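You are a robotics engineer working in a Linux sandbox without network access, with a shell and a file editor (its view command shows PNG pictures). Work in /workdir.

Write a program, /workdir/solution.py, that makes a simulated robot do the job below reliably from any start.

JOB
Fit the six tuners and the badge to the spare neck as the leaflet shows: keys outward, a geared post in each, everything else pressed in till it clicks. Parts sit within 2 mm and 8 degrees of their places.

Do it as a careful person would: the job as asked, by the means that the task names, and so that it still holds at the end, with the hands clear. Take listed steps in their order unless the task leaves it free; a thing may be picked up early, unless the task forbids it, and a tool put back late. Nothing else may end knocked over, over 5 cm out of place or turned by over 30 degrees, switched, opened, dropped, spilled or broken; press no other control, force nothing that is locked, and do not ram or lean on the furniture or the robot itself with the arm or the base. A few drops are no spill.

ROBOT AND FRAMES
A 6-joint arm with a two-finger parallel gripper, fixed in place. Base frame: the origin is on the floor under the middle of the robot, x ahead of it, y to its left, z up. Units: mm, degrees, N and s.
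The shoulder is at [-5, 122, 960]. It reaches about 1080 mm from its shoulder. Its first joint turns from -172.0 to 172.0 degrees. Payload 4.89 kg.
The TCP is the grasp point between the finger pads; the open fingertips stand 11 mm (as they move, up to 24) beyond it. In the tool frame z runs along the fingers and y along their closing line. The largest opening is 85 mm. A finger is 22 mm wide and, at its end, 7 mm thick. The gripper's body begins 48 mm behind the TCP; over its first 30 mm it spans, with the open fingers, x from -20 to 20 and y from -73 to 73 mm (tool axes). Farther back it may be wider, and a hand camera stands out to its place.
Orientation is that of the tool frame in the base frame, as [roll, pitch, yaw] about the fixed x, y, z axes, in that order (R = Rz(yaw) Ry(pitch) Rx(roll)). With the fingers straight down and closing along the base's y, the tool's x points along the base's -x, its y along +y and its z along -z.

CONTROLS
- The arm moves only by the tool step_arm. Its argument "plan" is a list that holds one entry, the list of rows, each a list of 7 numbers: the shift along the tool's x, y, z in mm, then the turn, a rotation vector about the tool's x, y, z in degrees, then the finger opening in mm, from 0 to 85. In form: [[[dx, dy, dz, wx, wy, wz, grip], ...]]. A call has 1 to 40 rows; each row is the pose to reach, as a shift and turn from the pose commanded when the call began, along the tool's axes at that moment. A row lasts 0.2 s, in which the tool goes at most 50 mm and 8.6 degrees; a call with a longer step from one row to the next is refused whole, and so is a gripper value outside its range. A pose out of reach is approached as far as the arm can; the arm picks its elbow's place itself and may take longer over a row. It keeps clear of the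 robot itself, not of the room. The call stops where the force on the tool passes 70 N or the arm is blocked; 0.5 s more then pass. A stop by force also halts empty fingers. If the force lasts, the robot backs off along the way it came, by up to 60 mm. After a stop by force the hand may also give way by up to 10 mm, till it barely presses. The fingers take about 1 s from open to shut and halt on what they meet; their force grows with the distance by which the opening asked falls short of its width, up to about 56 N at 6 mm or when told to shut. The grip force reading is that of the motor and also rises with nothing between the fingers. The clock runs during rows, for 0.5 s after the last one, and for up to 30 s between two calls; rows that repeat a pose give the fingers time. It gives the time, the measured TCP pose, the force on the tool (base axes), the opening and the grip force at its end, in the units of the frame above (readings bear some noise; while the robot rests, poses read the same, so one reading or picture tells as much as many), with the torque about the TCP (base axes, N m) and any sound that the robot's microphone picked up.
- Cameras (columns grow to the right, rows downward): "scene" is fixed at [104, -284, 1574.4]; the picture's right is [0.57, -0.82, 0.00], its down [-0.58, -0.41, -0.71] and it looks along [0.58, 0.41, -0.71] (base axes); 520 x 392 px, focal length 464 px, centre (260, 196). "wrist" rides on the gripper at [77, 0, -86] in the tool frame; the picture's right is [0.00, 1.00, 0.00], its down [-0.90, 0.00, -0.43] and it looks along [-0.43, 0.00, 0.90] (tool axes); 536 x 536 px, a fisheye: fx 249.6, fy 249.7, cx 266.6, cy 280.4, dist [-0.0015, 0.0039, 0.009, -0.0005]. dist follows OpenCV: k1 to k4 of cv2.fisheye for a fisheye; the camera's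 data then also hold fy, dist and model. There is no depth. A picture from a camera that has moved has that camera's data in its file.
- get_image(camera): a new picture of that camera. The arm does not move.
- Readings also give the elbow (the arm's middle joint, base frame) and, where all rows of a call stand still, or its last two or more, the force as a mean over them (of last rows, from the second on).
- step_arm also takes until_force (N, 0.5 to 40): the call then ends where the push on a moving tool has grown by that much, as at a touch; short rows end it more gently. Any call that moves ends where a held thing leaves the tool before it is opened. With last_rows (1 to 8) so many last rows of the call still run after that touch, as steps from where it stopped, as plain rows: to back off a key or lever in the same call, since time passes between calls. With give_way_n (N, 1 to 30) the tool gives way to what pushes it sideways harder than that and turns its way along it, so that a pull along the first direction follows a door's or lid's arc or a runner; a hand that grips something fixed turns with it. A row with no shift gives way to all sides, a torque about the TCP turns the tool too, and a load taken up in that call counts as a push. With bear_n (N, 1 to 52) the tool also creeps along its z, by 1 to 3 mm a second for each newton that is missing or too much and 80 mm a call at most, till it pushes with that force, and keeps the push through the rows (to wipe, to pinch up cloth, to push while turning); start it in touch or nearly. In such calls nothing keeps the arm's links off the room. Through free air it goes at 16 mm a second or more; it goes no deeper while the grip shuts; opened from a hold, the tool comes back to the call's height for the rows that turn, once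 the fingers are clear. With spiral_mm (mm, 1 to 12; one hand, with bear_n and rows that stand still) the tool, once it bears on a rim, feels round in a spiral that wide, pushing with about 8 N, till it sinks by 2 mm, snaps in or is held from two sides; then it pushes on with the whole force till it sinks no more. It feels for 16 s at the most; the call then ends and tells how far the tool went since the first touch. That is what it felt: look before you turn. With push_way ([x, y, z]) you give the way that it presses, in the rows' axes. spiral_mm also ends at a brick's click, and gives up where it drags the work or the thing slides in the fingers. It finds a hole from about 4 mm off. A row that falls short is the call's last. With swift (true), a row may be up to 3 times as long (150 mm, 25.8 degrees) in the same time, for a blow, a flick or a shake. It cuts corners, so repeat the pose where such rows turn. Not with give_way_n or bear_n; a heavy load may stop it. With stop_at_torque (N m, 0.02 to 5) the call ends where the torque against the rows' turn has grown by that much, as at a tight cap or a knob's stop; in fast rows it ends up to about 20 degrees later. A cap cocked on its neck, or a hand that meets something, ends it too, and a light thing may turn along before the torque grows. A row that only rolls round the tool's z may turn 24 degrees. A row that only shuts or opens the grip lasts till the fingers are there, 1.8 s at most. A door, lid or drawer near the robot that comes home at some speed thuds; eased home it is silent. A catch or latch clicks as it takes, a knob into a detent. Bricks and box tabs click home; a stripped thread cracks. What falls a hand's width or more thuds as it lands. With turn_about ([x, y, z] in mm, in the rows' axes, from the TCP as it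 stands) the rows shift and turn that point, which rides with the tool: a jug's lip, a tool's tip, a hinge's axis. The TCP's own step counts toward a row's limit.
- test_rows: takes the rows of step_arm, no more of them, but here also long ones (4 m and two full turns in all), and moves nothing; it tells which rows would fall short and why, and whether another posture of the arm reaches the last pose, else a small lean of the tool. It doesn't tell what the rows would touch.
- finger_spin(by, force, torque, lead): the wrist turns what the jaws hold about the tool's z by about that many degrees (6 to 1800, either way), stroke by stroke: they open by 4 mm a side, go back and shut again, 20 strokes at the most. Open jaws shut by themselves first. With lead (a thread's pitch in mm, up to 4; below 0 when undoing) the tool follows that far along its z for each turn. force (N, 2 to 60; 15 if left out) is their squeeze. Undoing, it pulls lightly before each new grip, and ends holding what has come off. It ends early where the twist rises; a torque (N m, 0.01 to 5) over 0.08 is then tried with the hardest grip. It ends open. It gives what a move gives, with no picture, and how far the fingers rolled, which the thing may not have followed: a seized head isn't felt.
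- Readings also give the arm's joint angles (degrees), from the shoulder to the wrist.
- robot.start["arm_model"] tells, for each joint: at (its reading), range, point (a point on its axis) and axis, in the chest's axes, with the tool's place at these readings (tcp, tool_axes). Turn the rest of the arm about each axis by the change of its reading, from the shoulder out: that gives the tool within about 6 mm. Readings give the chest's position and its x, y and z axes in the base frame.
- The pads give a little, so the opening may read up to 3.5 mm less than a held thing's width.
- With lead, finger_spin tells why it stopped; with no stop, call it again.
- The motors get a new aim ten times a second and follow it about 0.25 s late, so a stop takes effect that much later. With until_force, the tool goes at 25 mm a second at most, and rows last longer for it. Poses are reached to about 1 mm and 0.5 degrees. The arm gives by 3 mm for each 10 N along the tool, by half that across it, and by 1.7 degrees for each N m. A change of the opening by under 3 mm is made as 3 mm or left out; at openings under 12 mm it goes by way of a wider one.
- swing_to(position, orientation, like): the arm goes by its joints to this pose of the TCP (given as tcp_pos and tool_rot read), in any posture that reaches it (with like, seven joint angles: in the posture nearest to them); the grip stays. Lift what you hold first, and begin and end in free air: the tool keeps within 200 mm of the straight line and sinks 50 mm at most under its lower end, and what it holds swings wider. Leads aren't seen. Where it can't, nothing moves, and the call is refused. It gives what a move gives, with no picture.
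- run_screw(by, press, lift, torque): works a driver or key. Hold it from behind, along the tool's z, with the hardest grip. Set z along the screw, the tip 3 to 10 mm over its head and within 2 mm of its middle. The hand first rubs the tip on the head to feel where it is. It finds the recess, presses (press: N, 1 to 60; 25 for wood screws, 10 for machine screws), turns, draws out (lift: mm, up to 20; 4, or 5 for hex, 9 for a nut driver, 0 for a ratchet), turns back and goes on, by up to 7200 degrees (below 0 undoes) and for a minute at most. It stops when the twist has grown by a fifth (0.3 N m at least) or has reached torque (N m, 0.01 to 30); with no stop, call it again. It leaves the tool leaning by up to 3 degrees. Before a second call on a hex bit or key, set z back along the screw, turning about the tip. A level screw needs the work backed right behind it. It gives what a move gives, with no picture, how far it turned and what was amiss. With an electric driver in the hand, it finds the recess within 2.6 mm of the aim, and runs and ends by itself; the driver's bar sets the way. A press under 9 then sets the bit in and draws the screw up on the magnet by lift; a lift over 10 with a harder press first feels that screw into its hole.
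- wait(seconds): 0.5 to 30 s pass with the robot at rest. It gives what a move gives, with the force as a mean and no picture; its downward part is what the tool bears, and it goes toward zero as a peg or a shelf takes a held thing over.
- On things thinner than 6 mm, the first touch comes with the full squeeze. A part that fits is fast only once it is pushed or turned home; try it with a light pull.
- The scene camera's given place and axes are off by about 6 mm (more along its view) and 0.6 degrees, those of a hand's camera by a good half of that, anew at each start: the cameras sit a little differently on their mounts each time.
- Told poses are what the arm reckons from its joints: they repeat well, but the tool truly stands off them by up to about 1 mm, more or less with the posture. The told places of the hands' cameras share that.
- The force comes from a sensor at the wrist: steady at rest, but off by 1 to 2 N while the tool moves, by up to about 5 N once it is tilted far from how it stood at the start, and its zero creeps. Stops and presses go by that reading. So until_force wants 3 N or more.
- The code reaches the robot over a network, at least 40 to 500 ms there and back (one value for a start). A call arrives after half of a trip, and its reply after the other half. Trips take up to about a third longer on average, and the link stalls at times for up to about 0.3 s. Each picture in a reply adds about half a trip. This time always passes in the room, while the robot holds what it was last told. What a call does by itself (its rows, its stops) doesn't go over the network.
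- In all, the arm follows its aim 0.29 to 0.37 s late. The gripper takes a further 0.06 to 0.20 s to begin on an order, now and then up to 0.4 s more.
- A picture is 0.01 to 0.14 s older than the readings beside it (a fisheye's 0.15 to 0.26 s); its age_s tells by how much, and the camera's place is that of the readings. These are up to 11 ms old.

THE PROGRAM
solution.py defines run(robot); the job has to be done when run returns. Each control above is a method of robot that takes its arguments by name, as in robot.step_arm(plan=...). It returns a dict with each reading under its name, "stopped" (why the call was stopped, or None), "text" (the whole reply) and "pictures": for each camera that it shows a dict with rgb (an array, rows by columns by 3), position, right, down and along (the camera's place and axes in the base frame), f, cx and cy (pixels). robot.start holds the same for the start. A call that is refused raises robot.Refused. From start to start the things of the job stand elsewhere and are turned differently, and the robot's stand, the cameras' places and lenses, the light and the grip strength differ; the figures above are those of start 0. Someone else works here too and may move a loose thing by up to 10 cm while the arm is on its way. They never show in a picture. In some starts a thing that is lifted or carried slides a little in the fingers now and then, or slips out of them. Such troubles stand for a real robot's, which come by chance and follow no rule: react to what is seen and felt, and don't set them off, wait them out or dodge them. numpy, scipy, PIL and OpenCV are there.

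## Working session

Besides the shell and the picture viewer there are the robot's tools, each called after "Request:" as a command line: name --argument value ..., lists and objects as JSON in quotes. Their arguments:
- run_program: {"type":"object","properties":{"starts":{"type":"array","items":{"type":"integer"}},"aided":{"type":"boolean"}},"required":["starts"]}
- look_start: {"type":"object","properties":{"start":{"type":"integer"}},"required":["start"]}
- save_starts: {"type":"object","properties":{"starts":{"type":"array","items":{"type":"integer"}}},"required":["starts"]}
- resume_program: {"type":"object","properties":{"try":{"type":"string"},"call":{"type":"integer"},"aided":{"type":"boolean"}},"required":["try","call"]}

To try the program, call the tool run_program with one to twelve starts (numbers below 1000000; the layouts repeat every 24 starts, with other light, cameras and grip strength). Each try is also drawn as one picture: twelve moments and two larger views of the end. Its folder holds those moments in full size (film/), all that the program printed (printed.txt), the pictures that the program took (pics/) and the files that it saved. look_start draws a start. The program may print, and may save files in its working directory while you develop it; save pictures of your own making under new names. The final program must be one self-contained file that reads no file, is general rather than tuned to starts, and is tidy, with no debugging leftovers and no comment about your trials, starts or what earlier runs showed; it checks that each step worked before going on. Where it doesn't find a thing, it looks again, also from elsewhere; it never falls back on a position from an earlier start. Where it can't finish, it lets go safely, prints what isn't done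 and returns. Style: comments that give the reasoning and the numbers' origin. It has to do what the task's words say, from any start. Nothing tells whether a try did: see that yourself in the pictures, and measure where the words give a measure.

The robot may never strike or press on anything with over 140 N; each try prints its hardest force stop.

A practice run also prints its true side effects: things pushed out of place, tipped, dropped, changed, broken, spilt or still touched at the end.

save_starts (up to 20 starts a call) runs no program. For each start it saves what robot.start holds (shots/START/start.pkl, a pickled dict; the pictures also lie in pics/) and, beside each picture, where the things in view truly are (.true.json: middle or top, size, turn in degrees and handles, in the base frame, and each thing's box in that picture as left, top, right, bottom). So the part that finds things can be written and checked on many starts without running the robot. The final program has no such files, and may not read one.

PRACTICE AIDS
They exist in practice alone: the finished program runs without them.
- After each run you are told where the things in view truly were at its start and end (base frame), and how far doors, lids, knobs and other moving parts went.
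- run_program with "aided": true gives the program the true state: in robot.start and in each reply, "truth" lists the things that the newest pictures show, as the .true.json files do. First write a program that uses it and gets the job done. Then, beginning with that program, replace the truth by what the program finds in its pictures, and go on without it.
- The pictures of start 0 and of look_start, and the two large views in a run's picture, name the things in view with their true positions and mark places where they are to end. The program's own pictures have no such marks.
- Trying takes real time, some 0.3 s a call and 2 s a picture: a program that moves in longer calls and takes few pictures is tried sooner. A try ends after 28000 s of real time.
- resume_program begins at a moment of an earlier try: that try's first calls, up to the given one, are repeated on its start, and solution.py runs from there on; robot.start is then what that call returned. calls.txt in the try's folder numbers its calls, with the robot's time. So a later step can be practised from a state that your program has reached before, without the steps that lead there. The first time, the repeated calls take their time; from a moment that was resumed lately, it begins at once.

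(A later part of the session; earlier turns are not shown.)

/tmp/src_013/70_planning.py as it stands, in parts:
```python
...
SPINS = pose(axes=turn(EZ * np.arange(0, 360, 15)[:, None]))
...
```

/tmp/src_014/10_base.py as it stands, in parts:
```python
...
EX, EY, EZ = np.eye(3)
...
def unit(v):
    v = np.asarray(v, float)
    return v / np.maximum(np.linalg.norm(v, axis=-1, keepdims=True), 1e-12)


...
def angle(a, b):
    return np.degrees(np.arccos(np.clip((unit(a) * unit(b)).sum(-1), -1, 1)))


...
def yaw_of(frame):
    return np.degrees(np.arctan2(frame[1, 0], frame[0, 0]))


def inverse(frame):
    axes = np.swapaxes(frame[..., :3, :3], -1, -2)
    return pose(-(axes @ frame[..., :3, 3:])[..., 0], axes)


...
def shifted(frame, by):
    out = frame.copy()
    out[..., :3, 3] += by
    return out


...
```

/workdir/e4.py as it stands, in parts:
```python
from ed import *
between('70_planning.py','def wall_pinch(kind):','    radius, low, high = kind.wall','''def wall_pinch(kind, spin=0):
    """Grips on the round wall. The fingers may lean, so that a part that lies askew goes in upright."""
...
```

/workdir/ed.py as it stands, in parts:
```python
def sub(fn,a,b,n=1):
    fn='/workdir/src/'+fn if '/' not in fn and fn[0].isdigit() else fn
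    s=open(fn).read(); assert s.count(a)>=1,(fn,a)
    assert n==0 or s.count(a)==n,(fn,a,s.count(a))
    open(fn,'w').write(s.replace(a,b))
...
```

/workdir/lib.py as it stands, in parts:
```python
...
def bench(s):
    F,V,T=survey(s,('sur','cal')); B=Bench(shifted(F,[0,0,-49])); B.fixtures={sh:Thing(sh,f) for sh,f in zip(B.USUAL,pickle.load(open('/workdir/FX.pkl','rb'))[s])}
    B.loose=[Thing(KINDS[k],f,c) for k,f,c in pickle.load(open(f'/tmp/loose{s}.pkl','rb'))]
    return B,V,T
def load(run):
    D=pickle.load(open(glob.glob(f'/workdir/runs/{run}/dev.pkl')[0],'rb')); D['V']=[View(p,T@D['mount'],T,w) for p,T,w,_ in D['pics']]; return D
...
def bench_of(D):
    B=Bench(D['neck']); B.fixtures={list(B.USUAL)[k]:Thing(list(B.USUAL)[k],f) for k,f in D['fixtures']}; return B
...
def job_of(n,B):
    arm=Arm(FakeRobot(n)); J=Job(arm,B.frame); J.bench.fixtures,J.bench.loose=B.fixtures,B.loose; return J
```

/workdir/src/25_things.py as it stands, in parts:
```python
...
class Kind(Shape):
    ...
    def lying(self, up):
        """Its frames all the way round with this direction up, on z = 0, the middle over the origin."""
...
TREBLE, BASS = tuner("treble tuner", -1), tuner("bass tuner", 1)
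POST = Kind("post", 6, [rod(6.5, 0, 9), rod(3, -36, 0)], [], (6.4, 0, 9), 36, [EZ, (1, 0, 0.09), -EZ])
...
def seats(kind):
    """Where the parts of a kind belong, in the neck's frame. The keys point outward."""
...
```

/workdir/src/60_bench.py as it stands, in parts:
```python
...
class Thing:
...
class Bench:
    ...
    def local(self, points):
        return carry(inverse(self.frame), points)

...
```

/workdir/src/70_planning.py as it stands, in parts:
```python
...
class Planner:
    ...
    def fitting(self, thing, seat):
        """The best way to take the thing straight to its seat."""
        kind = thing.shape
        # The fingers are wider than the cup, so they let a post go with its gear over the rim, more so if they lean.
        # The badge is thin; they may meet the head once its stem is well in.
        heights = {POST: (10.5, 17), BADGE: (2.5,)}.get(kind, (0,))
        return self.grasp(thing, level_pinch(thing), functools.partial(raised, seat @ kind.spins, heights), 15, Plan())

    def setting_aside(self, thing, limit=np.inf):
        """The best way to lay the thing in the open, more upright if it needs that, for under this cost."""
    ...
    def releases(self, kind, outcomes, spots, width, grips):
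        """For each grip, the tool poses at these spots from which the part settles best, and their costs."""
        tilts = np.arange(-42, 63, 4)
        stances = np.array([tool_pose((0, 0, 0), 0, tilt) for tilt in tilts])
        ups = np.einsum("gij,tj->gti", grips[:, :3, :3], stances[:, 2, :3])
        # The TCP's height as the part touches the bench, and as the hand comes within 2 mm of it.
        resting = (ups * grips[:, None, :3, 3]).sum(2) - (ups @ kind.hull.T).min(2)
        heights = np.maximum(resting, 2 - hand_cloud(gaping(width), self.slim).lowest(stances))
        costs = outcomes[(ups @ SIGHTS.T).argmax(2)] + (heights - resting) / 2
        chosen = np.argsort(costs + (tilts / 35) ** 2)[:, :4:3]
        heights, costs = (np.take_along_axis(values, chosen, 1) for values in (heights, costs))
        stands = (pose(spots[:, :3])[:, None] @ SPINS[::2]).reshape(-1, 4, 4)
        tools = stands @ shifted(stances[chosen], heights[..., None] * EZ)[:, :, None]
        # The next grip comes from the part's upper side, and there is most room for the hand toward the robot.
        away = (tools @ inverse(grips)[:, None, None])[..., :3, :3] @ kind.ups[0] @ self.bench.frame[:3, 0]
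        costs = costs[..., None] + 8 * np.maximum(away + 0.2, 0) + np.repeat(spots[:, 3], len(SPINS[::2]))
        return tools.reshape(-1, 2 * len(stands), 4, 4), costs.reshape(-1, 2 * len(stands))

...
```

```bash
cd /workdir; cat dev.py dev_slip.py lib.py t_b.py lg.py; cat ed.py
```

```text
# ======== DEV ONLY
import pickle, time, traceback
_log = open('dev.log', 'w'); _pics = []; _t0 = time.time(); _S = {'neck': np.eye(4), 'depth': 0}
np.set_printoptions(precision=1, suppress=True, linewidth=200)
def _p(*a): print('%4.0f' % (time.time() - _t0), ' ' * _S['depth'], *a, file=_log, flush=True)
def _f(x):
    if isinstance(x, Thing):
        f = inverse(_S['neck']) @ x.frame
        return f"<{getattr(x.shape, 'name', '?')} {carry(f, x.shape.middle)} tilt {angle(f[:3, 2], EZ):.0f} key {np.degrees(np.arctan2(f[1, 1], f[0, 1])):.0f} s{x.score:.2f}>"
    if isinstance(x, Plan):
        return f"<plan {x.cost:.1f} w{x.width}" + (f" tilt {angle(x.pick[:3, 2], -EZ):.0f}" if x.pick is not None else '') + '>'
    if isinstance(x, Kind): return x.name
    if isinstance(x, np.ndarray) and x.shape == (4, 4): return f"@{(inverse(_S['neck']) @ x)[:3, 3]}"
    if isinstance(x, np.ndarray) and x.shape == (3,): return f"{carry(inverse(_S['neck']), x)}"
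    if isinstance(x, float): return '%.2f' % x
    if isinstance(x, (list, tuple, np.ndarray)): return f'[{len(x)}]'
    return str(x)[:40]
def _wrap(cls, name, before=True, after=True):
    fn = getattr(cls, name)
    def w(self, *a, **k):
        if before: _p('>' + name, *map(_f, a))
        _S['depth'] += 1
        try: r = fn(self, *a, **k)
        except Exception as e:
            _S['depth'] -= 1; _p('!' + name, repr(e)[:150]); raise
        _S['depth'] -= 1
        if after and r is not None: _p('<' + name, _f(r))
        return r
    setattr(cls, name, w)
for _n in 'survey search_for fit_one clear_head withdraw'.split(): _wrap(Job, _n)
for _n in 'tamp drag'.split(): _wrap(Worker, _n)
for _n in 'inspect bring'.split(): _wrap(Job, _n, False)
_wrap(Worker, 'let_go', False); _wrap(Bench, 'fixtures_stand', False)
_take = Worker.take
def _take2(self, thing, plan): _p('take', _f(plan), '->', _f(Thing(thing.shape, plan.target))); _take(self, thing, plan)
Worker.take = _take2
def _dev():
    send, look, init, regard, find_parts = Arm.send, Arm.look, Job.__init__, Worker.regard_load, Bench.find_parts
    def send_(self, tools, **o):
        r = send(self, tools, **o); d = self.reading; _S['calls'] = _S.get('calls', 0) + 1
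        if 'bear_n' in o or r or 'heard' in d['text']:
            extra = [l for l in d['text'].splitlines() if l.startswith('heard')]
            _p(f"send#{_S['calls']} t{d['time_s']}", {k: v for k, v in o.items() if k != 'push_way'}, _f(self.tool), 'off', self.tool[:3, 3] - tools[-1][:3, 3], 'tilt %.0f' % angle(self.tool[:3, 2], -EZ), 'F', d.get('mean force', d['force']), 'w', d['grip_width'], extra, (r or '').split(': ', 1)[-1][:45])
        return r
    def look_(self):
        r = self.robot.get_image(camera='wrist'); pic = r['pictures']['wrist']; _S['calls'] = _S.get('calls', 0) + 1
        _S['truth'] = r.get('truth'); _S['all'] = _S.get('all', []) + [r.get('truth')]; v = View(pic, self.tool @ self.mount, self.tool, self.width); v.index = len(_pics)
        _pics.append((pic, self.tool, self.width, r.get('truth')))
        return v
    def init_(self, arm, neck):
        _S['neck'] = neck; _S['job'] = self; _p('neck', neck[:3, 3], yaw_of(neck), 'mount', arm.mount[:3, 3]); init(self, arm, neck)
    def regard_(self, *A):
        a = self.load; regard(self, *A); b = self.load; d = inverse(a.frame) @ b.frame
        _S.setdefault('held', []).append((len(_pics) - 1, KINDS.index(a.shape), a.frame, b.frame))
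        tr = [t for t in _S['truth'] or [] if np.linalg.norm(t['centre'] - carry(self.arm.tool, b.middle)) < 15]
        _p(f'regard pic{len(_pics) - 1} moved', b.middle - a.middle, a.frame[:3, :3] @ turn_of(d[:3, :3]), 'lean %.0f' % angle(b.frame[:3, 2], -EZ),
           *[f"truth-est {self.arm.tool[:3, :3].T @ (t['centre'] - carry(self.arm.tool, b.middle))} tilt {t.get('tilt')} vs {angle((self.arm.tool @ b.frame)[:3, 2], EZ):.0f}" for t in tr])
    def find_parts_(self, *a, **k):
        find_parts(self, *a, **k)
        for kind in a[1]: _p('found', *[_f(t).replace(kind.name, kind.name[:2]) for t in self.loose if t.shape is kind], k or '')
    Arm.send, Arm.look, Job.__init__, Worker.regard_load, Bench.find_parts = send_, look_, init_, regard_, find_parts_
    seated = Bench.shows_seated
    def seated_(self, kind, seat, views):
        r = seated(self, kind, seat, views); _S.setdefault('seated', []).append(([v.index for v in views], KINDS.index(kind), seat, r)); _p('seated', [v.index for v in views], r); return r
    Bench.shows_seated = seated_
    global refine
    refine0 = refine
    def refine_(shape, frame, views, *a, **k):
        r = refine0(shape, frame, views, *a, **k)
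        import sys
        if sys._getframe(1).f_code.co_name == 'approach':
            _p(f'lastlook pic{views[0].index} s{r[0]:.2f} moved', carry(r[1], shape.middle) - carry(frame, shape.middle), turn_of(r[1][:3, :3] @ frame[:3, :3].T))
            _S.setdefault('last', []).append((views[0].index, KINDS.index(shape), frame, r[1]))
        return r
    refine = refine_
_dev()
_run = run
def run(robot):
    try: _run(robot)
    except Exception: traceback.print_exc(file=_log); print(traceback.format_exc()[-400:])
    _p('end'); j = _S.get('job')
    pickle.dump(dict(pics=_pics, neck=_S['neck'], mount=j and j.arm.mount, held=_S.get('held'), seated=_S.get('seated'), last=_S.get('last'),
                     fixtures=j and [(list(Bench.USUAL).index(k), t.frame) for k, t in j.bench.fixtures.items()]), open('dev.pkl', 'wb'))

# ======== DEV: injected troubles
def _inject():
    take, regard = Worker.take, Worker.regard_load; rng = {}
    def R(self): return rng.setdefault(0, np.random.default_rng(int(self.bench.frame[0, 3] * 100)))
    def take_(self, thing, plan):
        take(self, thing, plan); r = R(self); key = (thing.shape.name, len(self.bench.fitted))
        if key not in rng and r.random() < P_SLIP:
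            rng[key] = 1
            goal = self.arm.aim @ pose(axes=turn(EY * r.uniform(-35, 10)))
            goal = shifted(self.planner.aloft(goal, self.load), -r.uniform(5, 22) * EZ)
            if self.planner.room(goal[None], 40, self.bench.solids(), 10)[0] > 3 and self.bench.local(goal[:3, 3])[0] > -190: self.feel(goal, pace=5)
            if self.bench.local(self.arm.tool[:3, 3])[0] > -190:
                _p('INJECTED slip'); self.arm.grip(min(self.width + 14, 85)); self.arm.grip(0); self.check_load()
    def regard_(self, *a):
        regard(self, *a); r = R(self)
        if self.load.shape.keyed and r.random() < P_YAW:
            y = r.choice([-4, -3, 3, 4]); _p('INJECTED yaw', y); self.load = Thing(self.load.shape, self.load.frame @ flat_pose(0, 0, 0, y), self.load.score)
    Worker.take, Worker.regard_load = take_, regard_
P_SLIP, P_YAW = 0.6, 0.5
_inject()
import glob,pickle,time,json,sys
for _f in sorted(glob.glob('/workdir/src/*.py')): exec(compile(open(_f).read(),_f,'exec'))
np.set_printoptions(precision=1,suppress=True,linewidth=170)
def mont(ims,fn,nc):
    ims=list(ims)
    while len(ims)%nc: ims.append(ims[0]*0)
    cv2.imwrite(fn,np.ascontiguousarray(np.vstack([np.hstack(ims[i:i+nc]) for i in range(0,len(ims),nc)])[...,::-1]))
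def label(im,t):
    im=np.ascontiguousarray(im); cv2.putText(im,str(t),(4,16),0,.5,(0,0,0),3); cv2.putText(im,str(t),(4,16),0,.5,(255,255,255),1); return im
def plane(v,F,a,b,res,grid=None):
    """picture on the xy plane of frame F; columns: a range along x, rows: b range along y"""
    G=lattice(np.arange(*b,res),np.arange(*a,res),[0])[:,[1,0,2]].reshape(len(np.arange(*b,res)),-1,3)
    im=sample(v.rgb,v.project(carry(F,G)))
    if grid:
        for x in np.arange(np.ceil(a[0]/grid)*grid,a[1],grid): im[::3,int((x-a[0])/res)]=(0,255,0) if x==0 else 255
        for y in np.arange(np.ceil(b[0]/grid)*grid,b[1],grid): im[int((y-b[0])/res),::3]=(0,255,0) if y==0 else 255
    return im
def survey(s,kinds=('sur','cal','high')):
    M,F,fn=pickle.load(open('/workdir/MF.pkl','rb'))[s]; L=pickle.load(open('/workdir/'+fn,'rb'))
    tr={}
    for x in L:
        for t in x[4] or []: tr[(t['name'],tuple(np.round(np.array(t['centre'])/6)))]=t
    T=[]
    for t in tr.values():
        if not any(u['name']==t['name'] and np.linalg.norm(np.subtract(u['centre'],t['centre']))<5 for u in T): T.append(t)
    return F,[View(p,T_@M,T_,w) for n,p,T_,w,_ in L if n in kinds],T
def mosaic(V,F,a,b,z,res,grid=None,power=6):
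    G=lattice(np.arange(*b,res),np.arange(*a,res),[z])[:,[1,0,2]].reshape(len(np.arange(*b,res)),-1,3); X=carry(F,G); S=0;W=1e-30
    for v in V:
        uv=v.project(X); w=sample(v.usable,uv)*(100/np.linalg.norm(X-v.eye,axis=2))**power; S=S+w[...,None]*sample(v.rgb,uv); W=W+w
    im=np.uint8(255*(S/W[...,None]/255)**.7)
    if grid:
        for x in np.arange(np.ceil(a[0]/grid)*grid,a[1],grid): im[::4,int((x-a[0])/res)]=(0,255,0) if x==0 else 255
        for y in np.arange(np.ceil(b[0]/grid)*grid,b[1],grid): im[int((y-b[0])/res),::4]=(0,255,0) if y==0 else 255
    return im
def crop(v,X,mm=45,sz=240,things=(),gamma=.7):
    uv=v.project(X); h=mm*250/np.linalg.norm(v.eye-X); k=sz/(2*h)
    im=cv2.warpAffine(np.uint8(255*(v.rgb/255)**gamma),np.array([[k,0,sz/2-k*uv[0]],[0,k,sz/2-k*uv[1]]]),(sz,sz),flags=cv2.INTER_CUBIC)
    for t in things:
        for q in (v.project(carry(t.frame,t.shape.outline(carry(inverse(t.frame),v.eye))[0]))-uv)*k+sz/2: cv2.circle(im,(int(round(q[0])),int(round(q[1]))),0,(0,255,255),-1)
    return im
def bench(s):
    F,V,T=survey(s,('sur','cal')); B=Bench(shifted(F,[0,0,-49])); B.fixtures={sh:Thing(sh,f) for sh,f in zip(B.USUAL,pickle.load(open('/workdir/FX.pkl','rb'))[s])}
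    B.loose=[Thing(KINDS[k],f,c) for k,f,c in pickle.load(open(f'/tmp/loose{s}.pkl','rb'))]
    return B,V,T
def load(run):
    D=pickle.load(open(glob.glob(f'/workdir/runs/{run}/dev.pkl')[0],'rb')); D['V']=[View(p,T@D['mount'],T,w) for p,T,w,_ in D['pics']]; return D
def heldpics(D,sel=None,sz=200,over=True):
    ims=[]
    for i,k,a,b in D['held']:
        if sel is None or sel(i,KINDS[k]):
            v=D['V'][i]; t=Thing(KINDS[k],v.tool@b); ims.append(label(crop(v,t.middle,32 if k<3 else 22,sz,[t] if over else []),i))
    return ims
def bench_of(D):
    B=Bench(D['neck']); B.fixtures={list(B.USUAL)[k]:Thing(list(B.USUAL)[k],f) for k,f in D['fixtures']}; return B
def show(B,x):
    f=inverse(B.frame)@x.frame
    return f"<{x.shape.name} {carry(f,x.shape.middle)} tilt {angle(f[:3,2],EZ):.0f} key {np.degrees(np.arctan2(f[1,1],f[0,1])):.0f} s{x.score:.2f}>"
class FakeRobot:
    def __init__(s,n): s.start=pickle.load(open(f'/workdir/shots/{n}/start.pkl','rb'))
def job_of(n,B):
    arm=Arm(FakeRobot(n)); J=Job(arm,B.frame); J.bench.fixtures,J.bench.loose=B.fixtures,B.loose; return J
from lib import *
def settle(kind,f):
    levers=kind.surface.mean(0)-kind.hull; u=u0=f[2,:3]
    for _ in range(600):
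        h=levers@u; w=np.exp((h-h.max())/.1); u=unit(u-.002*w@levers/w.sum())
    R=f[:3,:3]@swing(u,u0); m=carry(f,kind.middle); g=pose(m-R@kind.middle,R); return g
r=sys.argv[1]; D=load(r); B=bench_of(D)
B.loose=[Thing(KINDS[k],f,s) for k,f,s in pickle.load(open(f'/tmp/close_{r}.pkl','rb'))]; J=job_of(int(r[-1]),B); Pl=J.planner
for x in list(B.loose):
    k=x.shape
    if x.frame[2,2]>.9 and len(sys.argv)<3: continue
    J.bench.fitted=[] if k.keyed else [Thing(kind, B.frame @ seat) for kind in (TREBLE, BASS) for seat in seats(kind)]
    keep=J.bench.loose; J.bench.loose=[t for t in keep if t is not x and t.shape is k][:2]+[x]; o=show(B,x).replace(' tuner',''); t0=time.time()
    for n in range(5):
        try: p,a=J.plan(x,B.frame@seats(k)[0],10)
        except Setback: o+=' STUCK'; break
        b=a if a.cost<p.cost else p
        o+=f" {'fit' if b is p else 'aside' if b.width else 'drag'}(%.0f w%d t%.0f/%.0f%s)"%(b.cost,b.width,angle(b.pick[:3,2],-EZ),angle((b.target@inverse(x.frame)@b.pick)[:3,2],-EZ),' slim' if Pl.slim else '')
        if b is p: break
        y=Thing(k,b.target)
        if b.width:
            if J.bench.in_socket(y): y=Thing(k,shifted(b.target,-6*EZ))
            else: o+=' rel%.0f h%.0f'%(angle(b.target[:3,2],EZ),Pl.height(b.target,k)); g=settle(k,b.target); y=Thing(k,shifted(g,-EZ*Pl.height(g,k)))
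        J.bench.loose[-1]=x=y; o+=f'->{carry(inverse(B.frame),x.middle).round()[:2]} {angle(x.frame[:3,2],EZ):.0f}'
    J.bench.loose=keep; print(o,'%.0fs'%(time.time()-t0),flush=True)
import sys,re
r=sys.argv[1]; before=int(sys.argv[2]) if len(sys.argv)>2 else 8; after=int(sys.argv[3]) if len(sys.argv)>3 else 3
L=open(f'runs/{r}/dev.log').read().splitlines(); keep=set()
for i,l in enumerate(L):
    if '!' in l or 'thud' in l or 'passed' in l: keep|=set(range(max(i-before,0),min(i+after+1,len(L))))
last=-1
for i in sorted(keep):
    if i!=last+1: print('...')
    l=re.sub(r' +',' ',L[i]).replace("the force on the tool changed by as much as w","touch").replace("it sank and bears again, or is held from two","sank").replace("'until_force'","uf").replace("'bear_n'","bear").replace("'spiral_mm'","sp").replace(' tuner','').replace('[ ','[').replace(' ]',']').replace(' []','')
    print(l[:230]); last=i
def sub(fn,a,b,n=1):
    fn='/workdir/src/'+fn if '/' not in fn and fn[0].isdigit() else fn
    s=open(fn).read(); assert s.count(a)>=1,(fn,a)
    assert n==0 or s.count(a)==n,(fn,a,s.count(a))
    open(fn,'w').write(s.replace(a,b))
def between(fn,a,b,new):
    """replace from the start of a up to (not including) b; b=None: to the end"""
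    fn='/workdir/src/'+fn if '/' not in fn and fn[0].isdigit() else fn
    s=open(fn).read(); assert s.count(a)==1,(fn,a,s.count(a)); i=s.index(a); j=len(s) if b is None else s.index(b,i+1)
    open(fn,'w').write(s[:i]+new+s[j:])
```

```bash
cd /workdir; export OMP_NUM_THREADS=1 OPENBLAS_NUM_THREADS=1; ls /tmp/close_* ; ls runs | tail -20; timeout 550 python t_b.py 013_start1
```

```text
/tmp/close_013_start1.pkl
/tmp/close_013_start4.pkl
010_start17
010_start18
010_start19
010_start20
010_start21
010_start22
010_start23
011_start0
012_start1
012_start2
012_start3
012_start4
013_start1
013_start4
014_start1
014_start3
014_start4
014_start5
014_start6
014_start7
<post [-178.5  386.1    6.2] tilt 85 key 50 s0.46> fit(26 w13 t35/50) 2s
<post [-51.9 -73.6   5.6] tilt 86 key -142 s0.54> drag(73 w0 t48/48)->[ -91. -112.] 86 aside(37 w13 t4/6) rel84 h0->[-125.  453.] 84 aside(58 w13 t6/6) rel84 h0->[-125.  453.] 84 aside(58 w13 t6/6) rel84 h0->[-125.  453.] 85 aside(58 w13 t5/6) rel84 h0->[-125.  453.] 86 10s
<post [-107.7  -23.7    5.7] tilt 84 key -69 s0.54> aside(39 w13 t16/22) rel78 h-0->[-129.  459.] 85 aside(58 w13 t5/6) rel84 h0->[-125.  453.] 84 aside(58 w13 t6/6) rel84 h-0->[-125.  453.] 85 aside(58 w13 t5/6) rel84 h-0->[-125.  453.] 85 aside(58 w13 t5/6) rel84 h-0->[-125.  453.] 85 10s
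<treble [-133.   -94.    11.7] tilt 170 key -177 s0.61> aside(57 w18 t43/14) rel126 h0->[-177.  441.] 110 aside(27 w56 t20/38) rel52 h-0->[-195.  424.] 45 fit(12 w18 t30/20) 13s
<bass [-106.1  472.2   12.3] tilt 46 key 49 s0.56> fit(11 w18 t36/10) 3s
<bass [164.3 228.1  10.3] tilt 108 key 81 s0.52> aside(47 w56 t27/10) rel125 h0->[-177.  421.] 109 aside(27 w56 t49/26) rel34 h0->[-187.  429.] 45 fit(12 w18 t26/20) 10s
<bass [-58.8 213.1  12.2] tilt 47 key -150 s0.62> aside(36 w56 t16/42) rel18 h0->[-170.  433.] 15 fit(8 w18 t15/0) 1s
```

```bash
cd /workdir; export OMP_NUM_THREADS=1 OPENBLAS_NUM_THREADS=1; cat > t_d.py <<'E'
from lib import *
r='013_start1'; D=load(r); B=bench_of(D)
J=job_of(1,B); Pl=J.planner
J.bench.fitted=[Thing(kind, B.frame @ seat) for kind in (TREBLE, BASS) for seat in seats(kind)]
print(B.frame[:3,3], yaw_of(B.frame), J.arm.linkage.base, J.arm.linkage.limits)
for k,t in B.fixtures.items(): print(B.local(t.frame[:3,3]))
L=POST.lying(POST.ups[1])
for spot in [(-125,453),(-180,400),(-150,0)]:
  print(spot)
  for f in L[::4]:
    x=Thing(POST,B.frame@shifted(f,(*spot,0))); J.bench.loose=[x]
    p=Pl.fitting(x,B.frame@seats(POST)[0]); a=Pl.setting_aside(x)
    print('  gear dir %.0f'%np.degrees(np.arctan2(f[1,2],f[0,2])),'fit %.0f'%p.cost, '' if p.pick is None else 't%.0f'%angle(p.pick[:3,2],-EZ),'aside %.0f'%a.cost, B.local(a.target[:3,3]), 'tilt %.0f'%angle(a.target[:3,2],EZ))
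E
timeout 550 python t_d.py
```

```text
[715.  250.  740.3] 0.20515859040279374 [ 60.    0.1 959.9] [[-170.  170.]
 [ -95.  112.]
 [   2.  164.]
 [ -66.  273.]
 [-170.  170.]
 [-175.  175.]]
[-154.1  200.5    0.3]
[ -51.8 -224.4    0.3]
[-154.6  -59.8    0. ]
[162.   62.    0.2]
(-125, 453)
  gear dir 180 fit 26 t35 aside 19 [ -29.3 -197.2   46.3] tilt 0
  gear dir -150 fit 20 t55 aside 18 [-158.2 -192.6   46.3] tilt 0
  gear dir -120 fit 22 t45 aside 19 [ -29.3 -197.2   46.3] tilt 0
  gear dir -90 fit 22 t45 aside 19 [ -29.3 -197.2   46.3] tilt 0
  gear dir -60 fit 32 t25 aside 19 [-158.2 -192.6   46.3] tilt 0
  gear dir -30 fit 45 t25 aside 41 [-124.8  451.5   49.9] tilt 2
  gear dir -0 fit inf  aside 47 [-141.8  434.4    6.7] tilt 84
  gear dir 30 fit inf  aside 47 [-141.8  434.4    6.7] tilt 84
  gear dir 60 fit inf  aside 47 [-141.8  434.4    6.7] tilt 84
  gear dir 90 fit inf  aside 48 [-141.8  434.4    6.7] tilt 84
  gear dir 120 fit inf  aside 48 [-141.8  434.4    6.7] tilt 84
  gear dir 150 fit 27 t35 aside 19 [ -29.3 -197.2   46.3] tilt 0
(-180, 400)
  gear dir 180 fit 18 t55 aside 17 [-158.2 -192.6   46.3] tilt 0
  gear dir -150 fit 19 t55 aside 18 [-158.2 -192.6   46.3] tilt 0
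  gear dir -120 fit 26 t35 aside 19 [ -29.3 -197.2   46.3] tilt 0
  gear dir -90 fit 27 t35 aside 19 [ -29.3 -197.2   46.3] tilt 0
  gear dir -60 fit 26 t35 aside 19 [-158.2 -192.6   46.3] tilt 0
  gear dir -30 fit 26 t35 aside 19 [-158.2 -192.6   46.3] tilt 0
  gear dir -0 fit 32 t25 aside 19 [-158.2 -192.6   46.3] tilt 0
  gear dir 30 fit inf  aside 27 [-141.8  434.4    6.7] tilt 84
  gear dir 60 fit inf  aside 27 [-141.8  434.4    6.7] tilt 84
  gear dir 90 fit inf  aside 28 [-141.8  434.4    6.7] tilt 84
  gear dir 120 fit 27 t35 aside 19 [ -29.3 -197.2   46.3] tilt 0
  gear dir 150 fit 26 t35 aside 19 [ -29.3 -197.2   46.3] tilt 0
(-150, 0)
  gear dir 180 fit 18 t55 aside 17 [-158.2 -192.6   46.3] tilt 0
  gear dir -150 fit 21 t55 aside 20 [-158.2 -192.6   46.3] tilt 0
  gear dir -120 fit 23 t45 aside 29 [-142.1  441.6    6.4] tilt 86
  gear dir -90 fit 21 t55 aside 19 [-158.2 -192.6   46.3] tilt 0
  gear dir -60 fit 26 t35 aside 29 [-143.4  437.1    6.5] tilt 86
  gear dir -30 fit 32 t35 aside 20 [-158.2 -192.6   46.3] tilt 0
  gear dir -0 fit 32 t25 aside 19 [-158.2 -192.6   46.3] tilt 0
  gear dir 30 fit 34 t25 aside 22 [-158.2 -192.6   46.3] tilt 0
  gear dir 60 fit 32 t25 aside 19 [-158.2 -192.6   46.3] tilt 0
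  gear dir 90 fit 25 t45 aside 19 [ -29.3 -197.2   46.3] tilt 0
  gear dir 120 fit 26 t35 aside 19 [ -29.3 -197.2   46.3] tilt 0
  gear dir 150 fit 26 t45 aside 19 [ -29.3 -197.2   46.3] tilt 0
```

```bash
cd /workdir; export OMP_NUM_THREADS=1 OPENBLAS_NUM_THREADS=1; cat > e5.py <<'E'
from ed import *
sub('70_planning.py','''        # The next grip comes from the part's upper side, and there is most room for the hand toward the robot.
        away = (tools @ inverse(grips)[:, None, None])[..., :3, :3] @ kind.ups[0] @ self.bench.frame[:3, 0]
        costs = costs[..., None] + 8 * np.maximum(away + 0.2, 0) + np.repeat(spots[:, 3], len(SPINS[::2]))
''','''        # The next grip comes from the part's upper side, where the hand has most room and reach if that faces the robot.
        tops = (tools @ inverse(grips)[:, None, None])[..., :3, :3] @ kind.ups[0]
        away = (tops * unit((stands[:, :3, 3] - self.arm.linkage.base) * (1, 1, 0))).sum(-1)
        costs = costs[..., None] + 6 * np.maximum(away + 0.7, 0) + np.repeat(spots[:, 3], len(SPINS[::2]))
''')
E
python e5.py; (timeout 550 python t_b.py 013_start1 all > /tmp/b1.txt &  timeout 550 python t_b.py 013_start4 all > /tmp/b4.txt; wait); cat /tmp/b1.txt /tmp/b4.txt | cut -c1-260
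```

```text
<post [ 90.1 254.9  23. ] tilt 0 key 90 s0.46> fit(6 w13 t0/0) 4s
<post [-178.5  386.1    6.2] tilt 85 key 50 s0.46> fit(26 w13 t35/50) 2s
<post [-51.9 -73.6   5.6] tilt 86 key -142 s0.54> drag(73 w0 t48/48)->[ -91. -112.] 86 aside(38 w13 t4/6) rel96 h0->[-135.  495.] 85 fit(19 w13 t55/30) 4s
<post [89.4 30.9 22.6] tilt 1 key 90 s0.54> fit(6 w13 t1/0) 4s
<post [-107.7  -23.7    5.7] tilt 84 key -69 s0.54> aside(40 w13 t6/2) rel92 h0->[-135.  482.] 85 fit(22 w13 t45/40) 2s
<post [ -74.5 -124.9   22.8] tilt 1 key 90 s0.47> fit(6 w13 t1/0) 3s
<treble [-97.8 394.2  10.1] tilt 21 key 169 s0.65> fit(10 w18 t11/10) 3s
<treble [-133.   -94.    11.7] tilt 170 key -177 s0.61> aside(58 w18 t43/14) rel126 h0->[-207.  416.] 110 aside(28 w56 t50/22) rel38 h0->[-199.  418.] 46 fit(12 w18 t30/20) 11s
<treble [-247.7  149.5    9.6] tilt 20 key -81 s0.44> fit(8 w18 t20/0) 3s
<bass [-106.1  472.2   12.3] tilt 46 key 49 s0.56> fit(11 w18 t36/10) 3s
<bass [164.3 228.1  10.3] tilt 108 key 81 s0.52> aside(46 w56 t12/50) rel70 h12->[-162.  418.] 45 fit(16 w18 t12/40) 6s
<bass [-58.8 213.1  12.2] tilt 47 key -150 s0.62> aside(39 w56 t16/42) rel18 h0->[-188.  425.] 15 fit(8 w18 t15/0) 1s
<cap [-122.7   27.1    3.9] tilt 0 key 90 s0.67> fit(12 w22 t0/0) 2s
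<cap [ 59.7 -41.7   4. ] tilt 0 key 90 s0.67> drag(83 w0 t24/24 slim)->[99. -3.] 0 fit(11 w22 t0/0) 7s
<cap [-80.1 259.    4. ] tilt 0 key 90 s0.68> fit(11 w22 t0/0) 1s
<cap [-82.6 -49.6   4. ] tilt 0 key 90 s0.68> fit(12 w22 t0/0) 0s
<post [  90.2 -120.6   22.3] tilt 0 key 90 s0.44> fit(6 w13 t0/0) 4s
<post [-126.8    3.9    6. ] tilt 90 key 161 s0.46> fit(23 w13 t50/40) 1s
<post [-131.6  418.6   12.3] tilt 105 key 92 s0.49> fit(28 w13 t55/50) 1s
<post [129.9 230.3   5.2] tilt 85 key -164 s0.54> drag(64 w0 t36/36)->[ 82. 258.] 85 aside(29 w13 t25/60)->[-196. -162.] 0 fit(8 w13 t0/0) 5s
<post [71.9 13.   5.4] tilt 85 key -25 s0.47> aside(80 w13 t5/2 slim) rel82 h-0->[-132.  463.] 85 fit(23 w13 t45/40) 6s
<post [ 71.  187.8   4.9] tilt 85 key 80 s0.56> drag(61 w0 t0/0)->[ 89. 218.] 85 fit(29 w13 t35/50) 4s
<treble [ 77.2 260.8  11.9] tilt 47 key -103 s0.53> fit(10 w18 t37/10) 4s
<treble [-144.4  172.3   22.1] tilt 2 key -4 s0.53> fit(8 w18 t2/0) 4s
<treble [ 92.1 -37.5  12.2] tilt 47 key 153 s0.63> fit(19 w18 t12/40) 3s
<bass [  36.4 -115.9    9.5] tilt 109 key -99 s0.46> drag(72 w0 t12/12)->[  67. -133.] 109 aside(48 w56 t11/10) rel110 h0->[-150.  436.] 110 aside(26 w56 t35/14) rel61 h0->[-147.  430.] 45 fit(12 w18 t30/20) 18s
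<treble [-110.5  435.6   11.7] tilt 109 key 82 s0.36> aside(28 w56 t34/38) rel37 h0->[-156.  444.] 45 fit(12 w18 t26/20) 8s
<bass [-73.6  59.5  11.7] tilt 45 key 87 s0.53> fit(10 w18 t36/10) 0s
<cap [ -76.4 -119.7    3.3] tilt 0 key 90 s0.71> fit(12 w22 t0/0) 1s
<cap [ 73.7 159.6   4.2] tilt 180 key 90 s0.63> aside(77 w22 t0/2) rel178 h-0->[-145.  439.] 180 aside(58 w22 t50/34) rel96 h1->[-135.  423.] 90 fit(20 w22 t50/40) 5s
<cap [-114.8 -221.    22.8] tilt 0 key 90 s0.42> fit(9 w22 t0/0) 7s
<cap [-112.7 -105.5   11.1] tilt 90 key -24 s0.39> aside(21 w22 t20/10) rel60 h0->[-149.  434.] 0 fit(11 w22 t0/0) 3s
<cap [-101.4  -46.     3.3] tilt 0 key 90 s0.60> fit(12 w22 t0/0) 1s
<cap [121.8  55.5   3.9] tilt 180 key 90 s0.59> aside(77 w22 t0/6) rel174 h0->[-144.  441.] 180 aside(58 w22 t50/34) rel96 h1->[-135.  423.] 90 fit(19 w22 t50/40) 4s
```

```bash
cd /workdir; cat src/*.py dev.py dev_slip.py > solution.py; python -c "import ast;ast.parse(open('solution.py').read())"
```

```text
(no output)
```

Request:
run_program --starts '[26,32,34,37]' --aided true

```text
start 26: the program ran to its end; ended at 1970 s after 688 calls; force stops 0; side effects: none; picture: runs/015_start26/film.png
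truly, at the start (base frame, mm): geared post middle [525.0, -55.0, 762.0], turned 105.0 degrees; geared post middle [846.0, 105.0, 762.0], turned -56.0 degrees; geared post middle [685.0, 124.0, 762.0], turned -10.0 degrees; geared post middle [838.0, 255.0, 762.0], turned 134.0 degrees; geared post middle [832.0, -192.0, 762.0], turned -39.0 degrees; geared post middle [606.0, 32.0, 762.0], turned -95.0 degrees; treble tuner middle [692.0, 368.0, 750.0], turned 76.0 degrees; treble tuner middle [608.0, 543.0, 752.0], turned 133.0 degrees; treble tuner middle [529.0, 54.0, 750.0], turned 18.0 degrees; bass tuner middle [572.0, 401.0, 762.0], turned -90.0 degrees; bass tuner middle [676.0, 463.0, 752.0], turned 170.0 degrees; bass tuner middle [553.0, 122.0, 750.0], turned 5.0 degrees; tuner cap middle [576.0, -83.0, 763.0], turned -94.0 degrees; tuner cap middle [619.0, -86.0, 763.0], turned -94.0 degrees; tuner cap middle [662.0, -89.0, 763.0], turned -94.0 degrees; tuner cap middle [705.0, -92.0, 763.0], turned -94.0 degrees
truly, at the end (base frame, mm): geared post middle [525.0, -55.0, 762.0], turned 105.0 degrees; geared post middle [846.0, 105.0, 762.0], turned -56.0 degrees; geared post middle [685.0, 124.0, 762.0], turned -10.0 degrees; geared post middle [838.0, 255.0, 762.0], turned 134.0 degrees; geared post middle [832.0, -192.0, 762.0], turned -39.0 degrees; geared post middle [606.0, 32.0, 762.0], turned -95.0 degrees; treble tuner middle [585.0, 580.0, 751.0], turned -172.0 degrees; treble tuner middle [804.0, 146.0, 792.0], turned -90.0 degrees; treble tuner middle [804.0, 102.0, 792.0], turned -92.0 degrees; bass tuner middle [572.0, 401.0, 762.0], turned -90.0 degrees; bass tuner middle [676.0, 463.0, 752.0], turned 170.0 degrees; bass tuner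 middle [553.0, 122.0, 750.0], turned 5.0 degrees; tuner cap middle [576.0, -83.0, 763.0], turned -94.0 degrees; tuner cap middle [619.0, -86.0, 763.0], turned -94.0 degrees; tuner cap middle [662.0, -89.0, 763.0], turned -94.0 degrees; tuner cap middle [705.0, -92.0, 763.0], turned -94.0 degrees
Setback: the treble tuner is not in the fingers as it should be.
Setback: the treble tuner is not in the fingers as it should be.
Setback: there is no treble tuner where one was expected.
Setback: the treble tuner is not in the fingers as it should be.
Setback: the treble tuner is not in the fingers as it should be.
Setback: there is no treble tuner where one was expected.
Setback: there is no treble tuner where one was expected.
Setback: there is no treble tuner where one was expected.
Setback: there is no treble tuner where one was expected.
Setback: there is no treble tuner where one was expected.
Setback: there is no treble tuner where one was expected.
Setback: the treble tuner is not in the fingers as it should be.
Stopping: a treble tuner could not be fitted.
Not fitted: 1 x treble tuner, 3 x bass tuner, 6 x post, 6 x cap, 1 x badge.

start 32: the program ran to its end; ended at 3058 s after 1176 calls; force stops 0; side effects: none; picture: runs/015_start32/film.png
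truly, at the start (base frame, mm): geared post middle [424.0, -321.0, 762.0], turned 132.0 degrees; geared post middle [535.0, -325.0, 762.0], turned 97.0 degrees; geared post middle [481.0, -592.0, 762.0], turned 4.0 degrees; geared post middle [493.0, -300.0, 762.0], turned -51.0 degrees; geared post middle [537.0, -443.0, 762.0], turned -171.0 degrees; geared post middle [428.0, -594.0, 762.0], turned 64.0 degrees; treble tuner middle [751.0, -106.0, 752.0], turned 77.0 degrees; treble tuner middle [676.0, -180.0, 749.0], turned -29.0 degrees; treble tuner middle [565.0, -181.0, 762.0], turned -135.0 degrees; bass tuner middle [793.0, -39.0, 750.0], turned -133.0 degrees; bass tuner middle [832.0, 72.0, 752.0], turned 91.0 degrees; bass tuner middle [608.0, -250.0, 750.0], turned -46.0 degrees; tuner cap middle [336.0, -374.0, 763.0], turned -135.0 degrees; tuner cap middle [367.0, -405.0, 763.0], turned -135.0 degrees; tuner cap middle [397.0, -435.0, 763.0], turned -135.0 degrees; tuner cap middle [427.0, -466.0, 763.0], turned -135.0 degrees
truly, at the end (base frame, mm): geared post middle [627.0, -344.0, 781.0], turned 155.0 degrees; geared post middle [658.0, -313.0, 781.0], turned -59.0 degrees; geared post middle [565.0, -344.0, 781.0], turned -119.0 degrees; geared post middle [596.0, -313.0, 781.0], turned 162.0 degrees; geared post middle [596.0, -376.0, 781.0], turned -155.0 degrees; treble tuner middle [637.0, -359.0, 792.0], turned -136.0 degrees; treble tuner middle [606.0, -390.0, 792.0], turned -135.0 degrees; treble tuner middle [668.0, -328.0, 792.0], turned -135.0 degrees; bass tuner middle [550.0, -335.0, 792.0], turned -134.0 degrees; bass tuner middle [582.0, -304.0, 792.0], turned -134.0 degrees; bass tuner middle [612.0, -273.0, 792.0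], turned -134.0 degrees; tuner cap middle [336.0, -374.0, 763.0], turned -135.0 degrees; tuner cap middle [367.0, -405.0, 763.0], turned -135.0 degrees; tuner cap middle [397.0, -435.0, 763.0], turned -135.0 degrees; tuner cap middle [427.0, -466.0, 763.0], turned -135.0 degrees; tuner cap middle [458.0, -496.0, 763.0], turned -135.0 degrees
Setback: the post is not in the fingers as it should be.
Setback: the treble tuner is not in the fingers as it should be.
Setback: the treble tuner is not in the fingers as it should be.
Setback: the treble tuner is not in the fingers as it should be.
Setback: the bass tuner is not in the fingers as it should be.
Setback: the bass tuner is not in the fingers as it should be.
Setback: there is no bass tuner where one was expected.
Setback: there is no bass tuner where one was expected.
Setback: there is no bass tuner where one was expected.
Setback: there is no bass tuner where one was expected.
Setback: the bass tuner is not in the fingers as it should be.
Setback: the post is not in the fingers as it should be.
Setback: the post is not in the fingers as it should be.
Setback: the post is not in the fingers as it should be.
Setback: the post is not in the fingers as it should be.
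Setback: the post is no longer where it was.
Setback: there is no post where one was expected.
Setback: something is in the way to the post.
Setback: there is no post where one was expected.
Setback: there is no room to grip the post.
Setback: there is no room to grip the post.
Setback: there is no room to grip the post.
Setback: the post is not in the fingers as it should be.
Setback: something is in the way to the post.
Setback: there is no post where one was expected.
Setback: there is no room to grip the post.
^^^^^^^^^^^^^^^^^^^^^^^^^^^^^^^^^^^^^^^^^^^^^^^^^^^^^^^^^^^^^^^^
                            near, 12)
                            ^^^^^^^^^
  File "solution.py", line 554, in search
    scores = (total.max(1) / (len(views) * drawn.shape[1]) - 100) / 150
                                           ^^^^^
UnboundLocalError: cannot access local variable 'drawn' where it is not associated with a value

start 34: the program ran to its end; ended at 1927 s after 671 calls; force stops 0; side effects: none; picture: runs/015_start34/film.png
truly, at the start (base frame, mm): geared post middle [610.0, 4.0, 762.0], turned 97.0 degrees; geared post middle [699.0, -14.0, 762.0], turned -24.0 degrees; geared post middle [592.0, 78.0, 762.0], turned 122.0 degrees; geared post middle [868.0, 143.0, 762.0], turned -74.0 degrees; geared post middle [713.0, 52.0, 762.0], turned 144.0 degrees; geared post middle [635.0, 115.0, 762.0], turned 146.0 degrees; treble tuner middle [565.0, 165.0, 752.0], turned -162.0 degrees; treble tuner middle [764.0, 298.0, 750.0], turned -69.0 degrees; treble tuner middle [571.0, 297.0, 750.0], turned 14.0 degrees; bass tuner middle [672.0, 545.0, 750.0], turned -16.0 degrees; bass tuner middle [753.0, 369.0, 752.0], turned -113.0 degrees;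 bass tuner middle [582.0, -67.0, 752.0], turned -109.0 degrees; tuner cap middle [662.0, -148.0, 763.0], turned -86.0 degrees; tuner cap middle [705.0, -145.0, 763.0], turned -86.0 degrees; tuner cap middle [748.0, -142.0, 763.0], turned -86.0 degrees; tuner cap middle [791.0, -139.0, 763.0], turned -86.0 degrees
truly, at the end (base frame, mm): geared post middle [610.0, 4.0, 762.0], turned 97.0 degrees; geared post middle [699.0, -14.0, 762.0], turned -24.0 degrees; geared post middle [592.0, 78.0, 762.0], turned 122.0 degrees; geared post middle [867.0, 143.0, 763.0], turned -87.0 degrees; geared post middle [718.0, 30.0, 745.0], turned -169.0 degrees; geared post middle [635.0, 115.0, 762.0], turned 146.0 degrees; treble tuner middle [854.0, 140.0, 792.0], turned -91.0 degrees; treble tuner middle [854.0, 52.0, 791.0], turned -91.0 degrees; treble tuner middle [854.0, 97.0, 792.0], turned -88.0 degrees; bass tuner middle [776.0, 53.0, 793.0], turned -92.0 degrees; bass tuner middle [776.0, 97.0, 792.0], turned -90.0 degrees; bass tuner middle [776.0, 141.0, 793.0], turned -91.0 degrees; tuner cap middle [662.0, -148.0, 763.0], turned -86.0 degrees; tuner cap middle [705.0, -145.0, 763.0], turned -86.0 degrees; tuner cap middle [748.0, -142.0, 763.0], turned -86.0 degrees; tuner cap middle [791.0, -139.0, 763.0], turned -86.0 degrees
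Setback: the post is not in the fingers as it should be.
Setback: the treble tuner is not in the fingers as it should be.
Setback: the treble tuner is not in the fingers as it should be.
Setback: the bass tuner is not in its seat.
Setback: there is no bass tuner where one was expected.
Setback: the bass tuner is not in its seat.
Setback: the post is not in the fingers as it should be.
Setback: there is no room to grip the post.
Setback: there is no room to grip the post.
Setback: the post is not in the fingers as it should be.
Setback: the post is no longer where it was.
Setback: the post is no longer where it was.
Setback: the post is no longer where it was.
Setback: there is no room to grip the post.
, turns), key=lambda frame: -support(POST, frame, views, hiders))
                                                                           ~~~~~~~^^^^^^^^^^^^^^^^^^^^^^^^^^^^
  File "solution.py", line 601, in support
    _, _, offsets, strengths, lengths = measure(shape, frame, views, 1.5, hiders)
    ^^^^^^^^^^^^^^^^^^^^^^^^^^^^^^^^^
ValueError: not enough values to unpack (expected 5, got 0)

start 37: the program ran to its end; ended at 1754 s after 762 calls; force stops 0; side effects: none; picture: runs/015_start37/film.png
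truly, at the start (base frame, mm): geared post middle [699.0, 529.0, 762.0], turned -69.0 degrees; geared post middle [656.0, 569.0, 762.0], turned 100.0 degrees; geared post middle [689.0, 384.0, 762.0], turned 30.0 degrees; geared post middle [454.0, 808.0, 762.0], turned 90.0 degrees; geared post middle [641.0, 376.0, 762.0], turned 63.0 degrees; geared post middle [385.0, 616.0, 762.0], turned 120.0 degrees; treble tuner middle [58.0, 838.0, 750.0], turned 143.0 degrees; treble tuner middle [270.0, 614.0, 762.0], turned -47.0 degrees; treble tuner middle [438.0, 733.0, 752.0], turned 3.0 degrees; bass tuner middle [177.0, 664.0, 762.0], turned -47.0 degrees; bass tuner middle [164.0, 839.0, 752.0], turned 129.0 degrees; bass tuner middle [249.0, 747.0, 752.0], turned -134.0 degrees; tuner cap middle [475.0, 339.0, 763.0], turned -47.0 degrees; tuner cap middle [506.0, 369.0, 763.0], turned -47.0 degrees; tuner cap middle [538.0, 398.0, 763.0], turned -47.0 degrees; tuner cap middle [569.0, 428.0, 763.0], turned -47.0 degrees
truly, at the end (base frame, mm): geared post middle [699.0, 529.0, 762.0], turned -69.0 degrees; geared post middle [656.0, 569.0, 762.0], turned 100.0 degrees; geared post middle [689.0, 384.0, 762.0], turned 30.0 degrees; geared post middle [454.0, 808.0, 762.0], turned 90.0 degrees; geared post middle [641.0, 376.0, 762.0], turned 63.0 degrees; geared post middle [385.0, 616.0, 762.0], turned 120.0 degrees; treble tuner middle [531.0, 606.0, 792.0], turned -44.0 degrees; treble tuner middle [501.0, 636.0, 792.0], turned -47.0 degrees; treble tuner middle [41.0, 811.0, 756.0], turned -99.0 degrees; bass tuner middle [177.0, 664.0, 762.0], turned -47.0 degrees; bass tuner middle [164.0, 839.0, 752.0], turned 129.0 degrees; bass tuner middle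 [249.0, 747.0, 752.0], turned -134.0 degrees; tuner cap middle [475.0, 339.0, 763.0], turned -47.0 degrees; tuner cap middle [506.0, 369.0, 763.0], turned -47.0 degrees; tuner cap middle [538.0, 398.0, 763.0], turned -47.0 degrees; tuner cap middle [569.0, 428.0, 763.0], turned -47.0 degrees
Setback: the treble tuner is not in the fingers as it should be.
Setback: the treble tuner is not in the fingers as it should be.
Setback: there is no treble tuner where one was expected.
Setback: there is no treble tuner where one was expected.
Setback: the treble tuner is not in the fingers as it should be.
Setback: there is no treble tuner where one was expected.
Setback: there is no treble tuner where one was expected.
Setback: there is no treble tuner where one was expected.
Setback: there is no treble tuner where one was expected.
Setback: there is no treble tuner where one was expected.
Setback: there is no treble tuner where one was expected.
Setback: no loose treble tuner is to be seen.
Setback: there is no treble tuner where one was expected.
Setback: there is no treble tuner where one was expected.
Setback: there is no treble tuner where one was expected.
Setback: no loose treble tuner is to be seen.
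Stopping: a treble tuner could not be fitted.
Not fitted: 1 x treble tuner, 3 x bass tuner, 6 x post, 6 x cap, 1 x badge.
```

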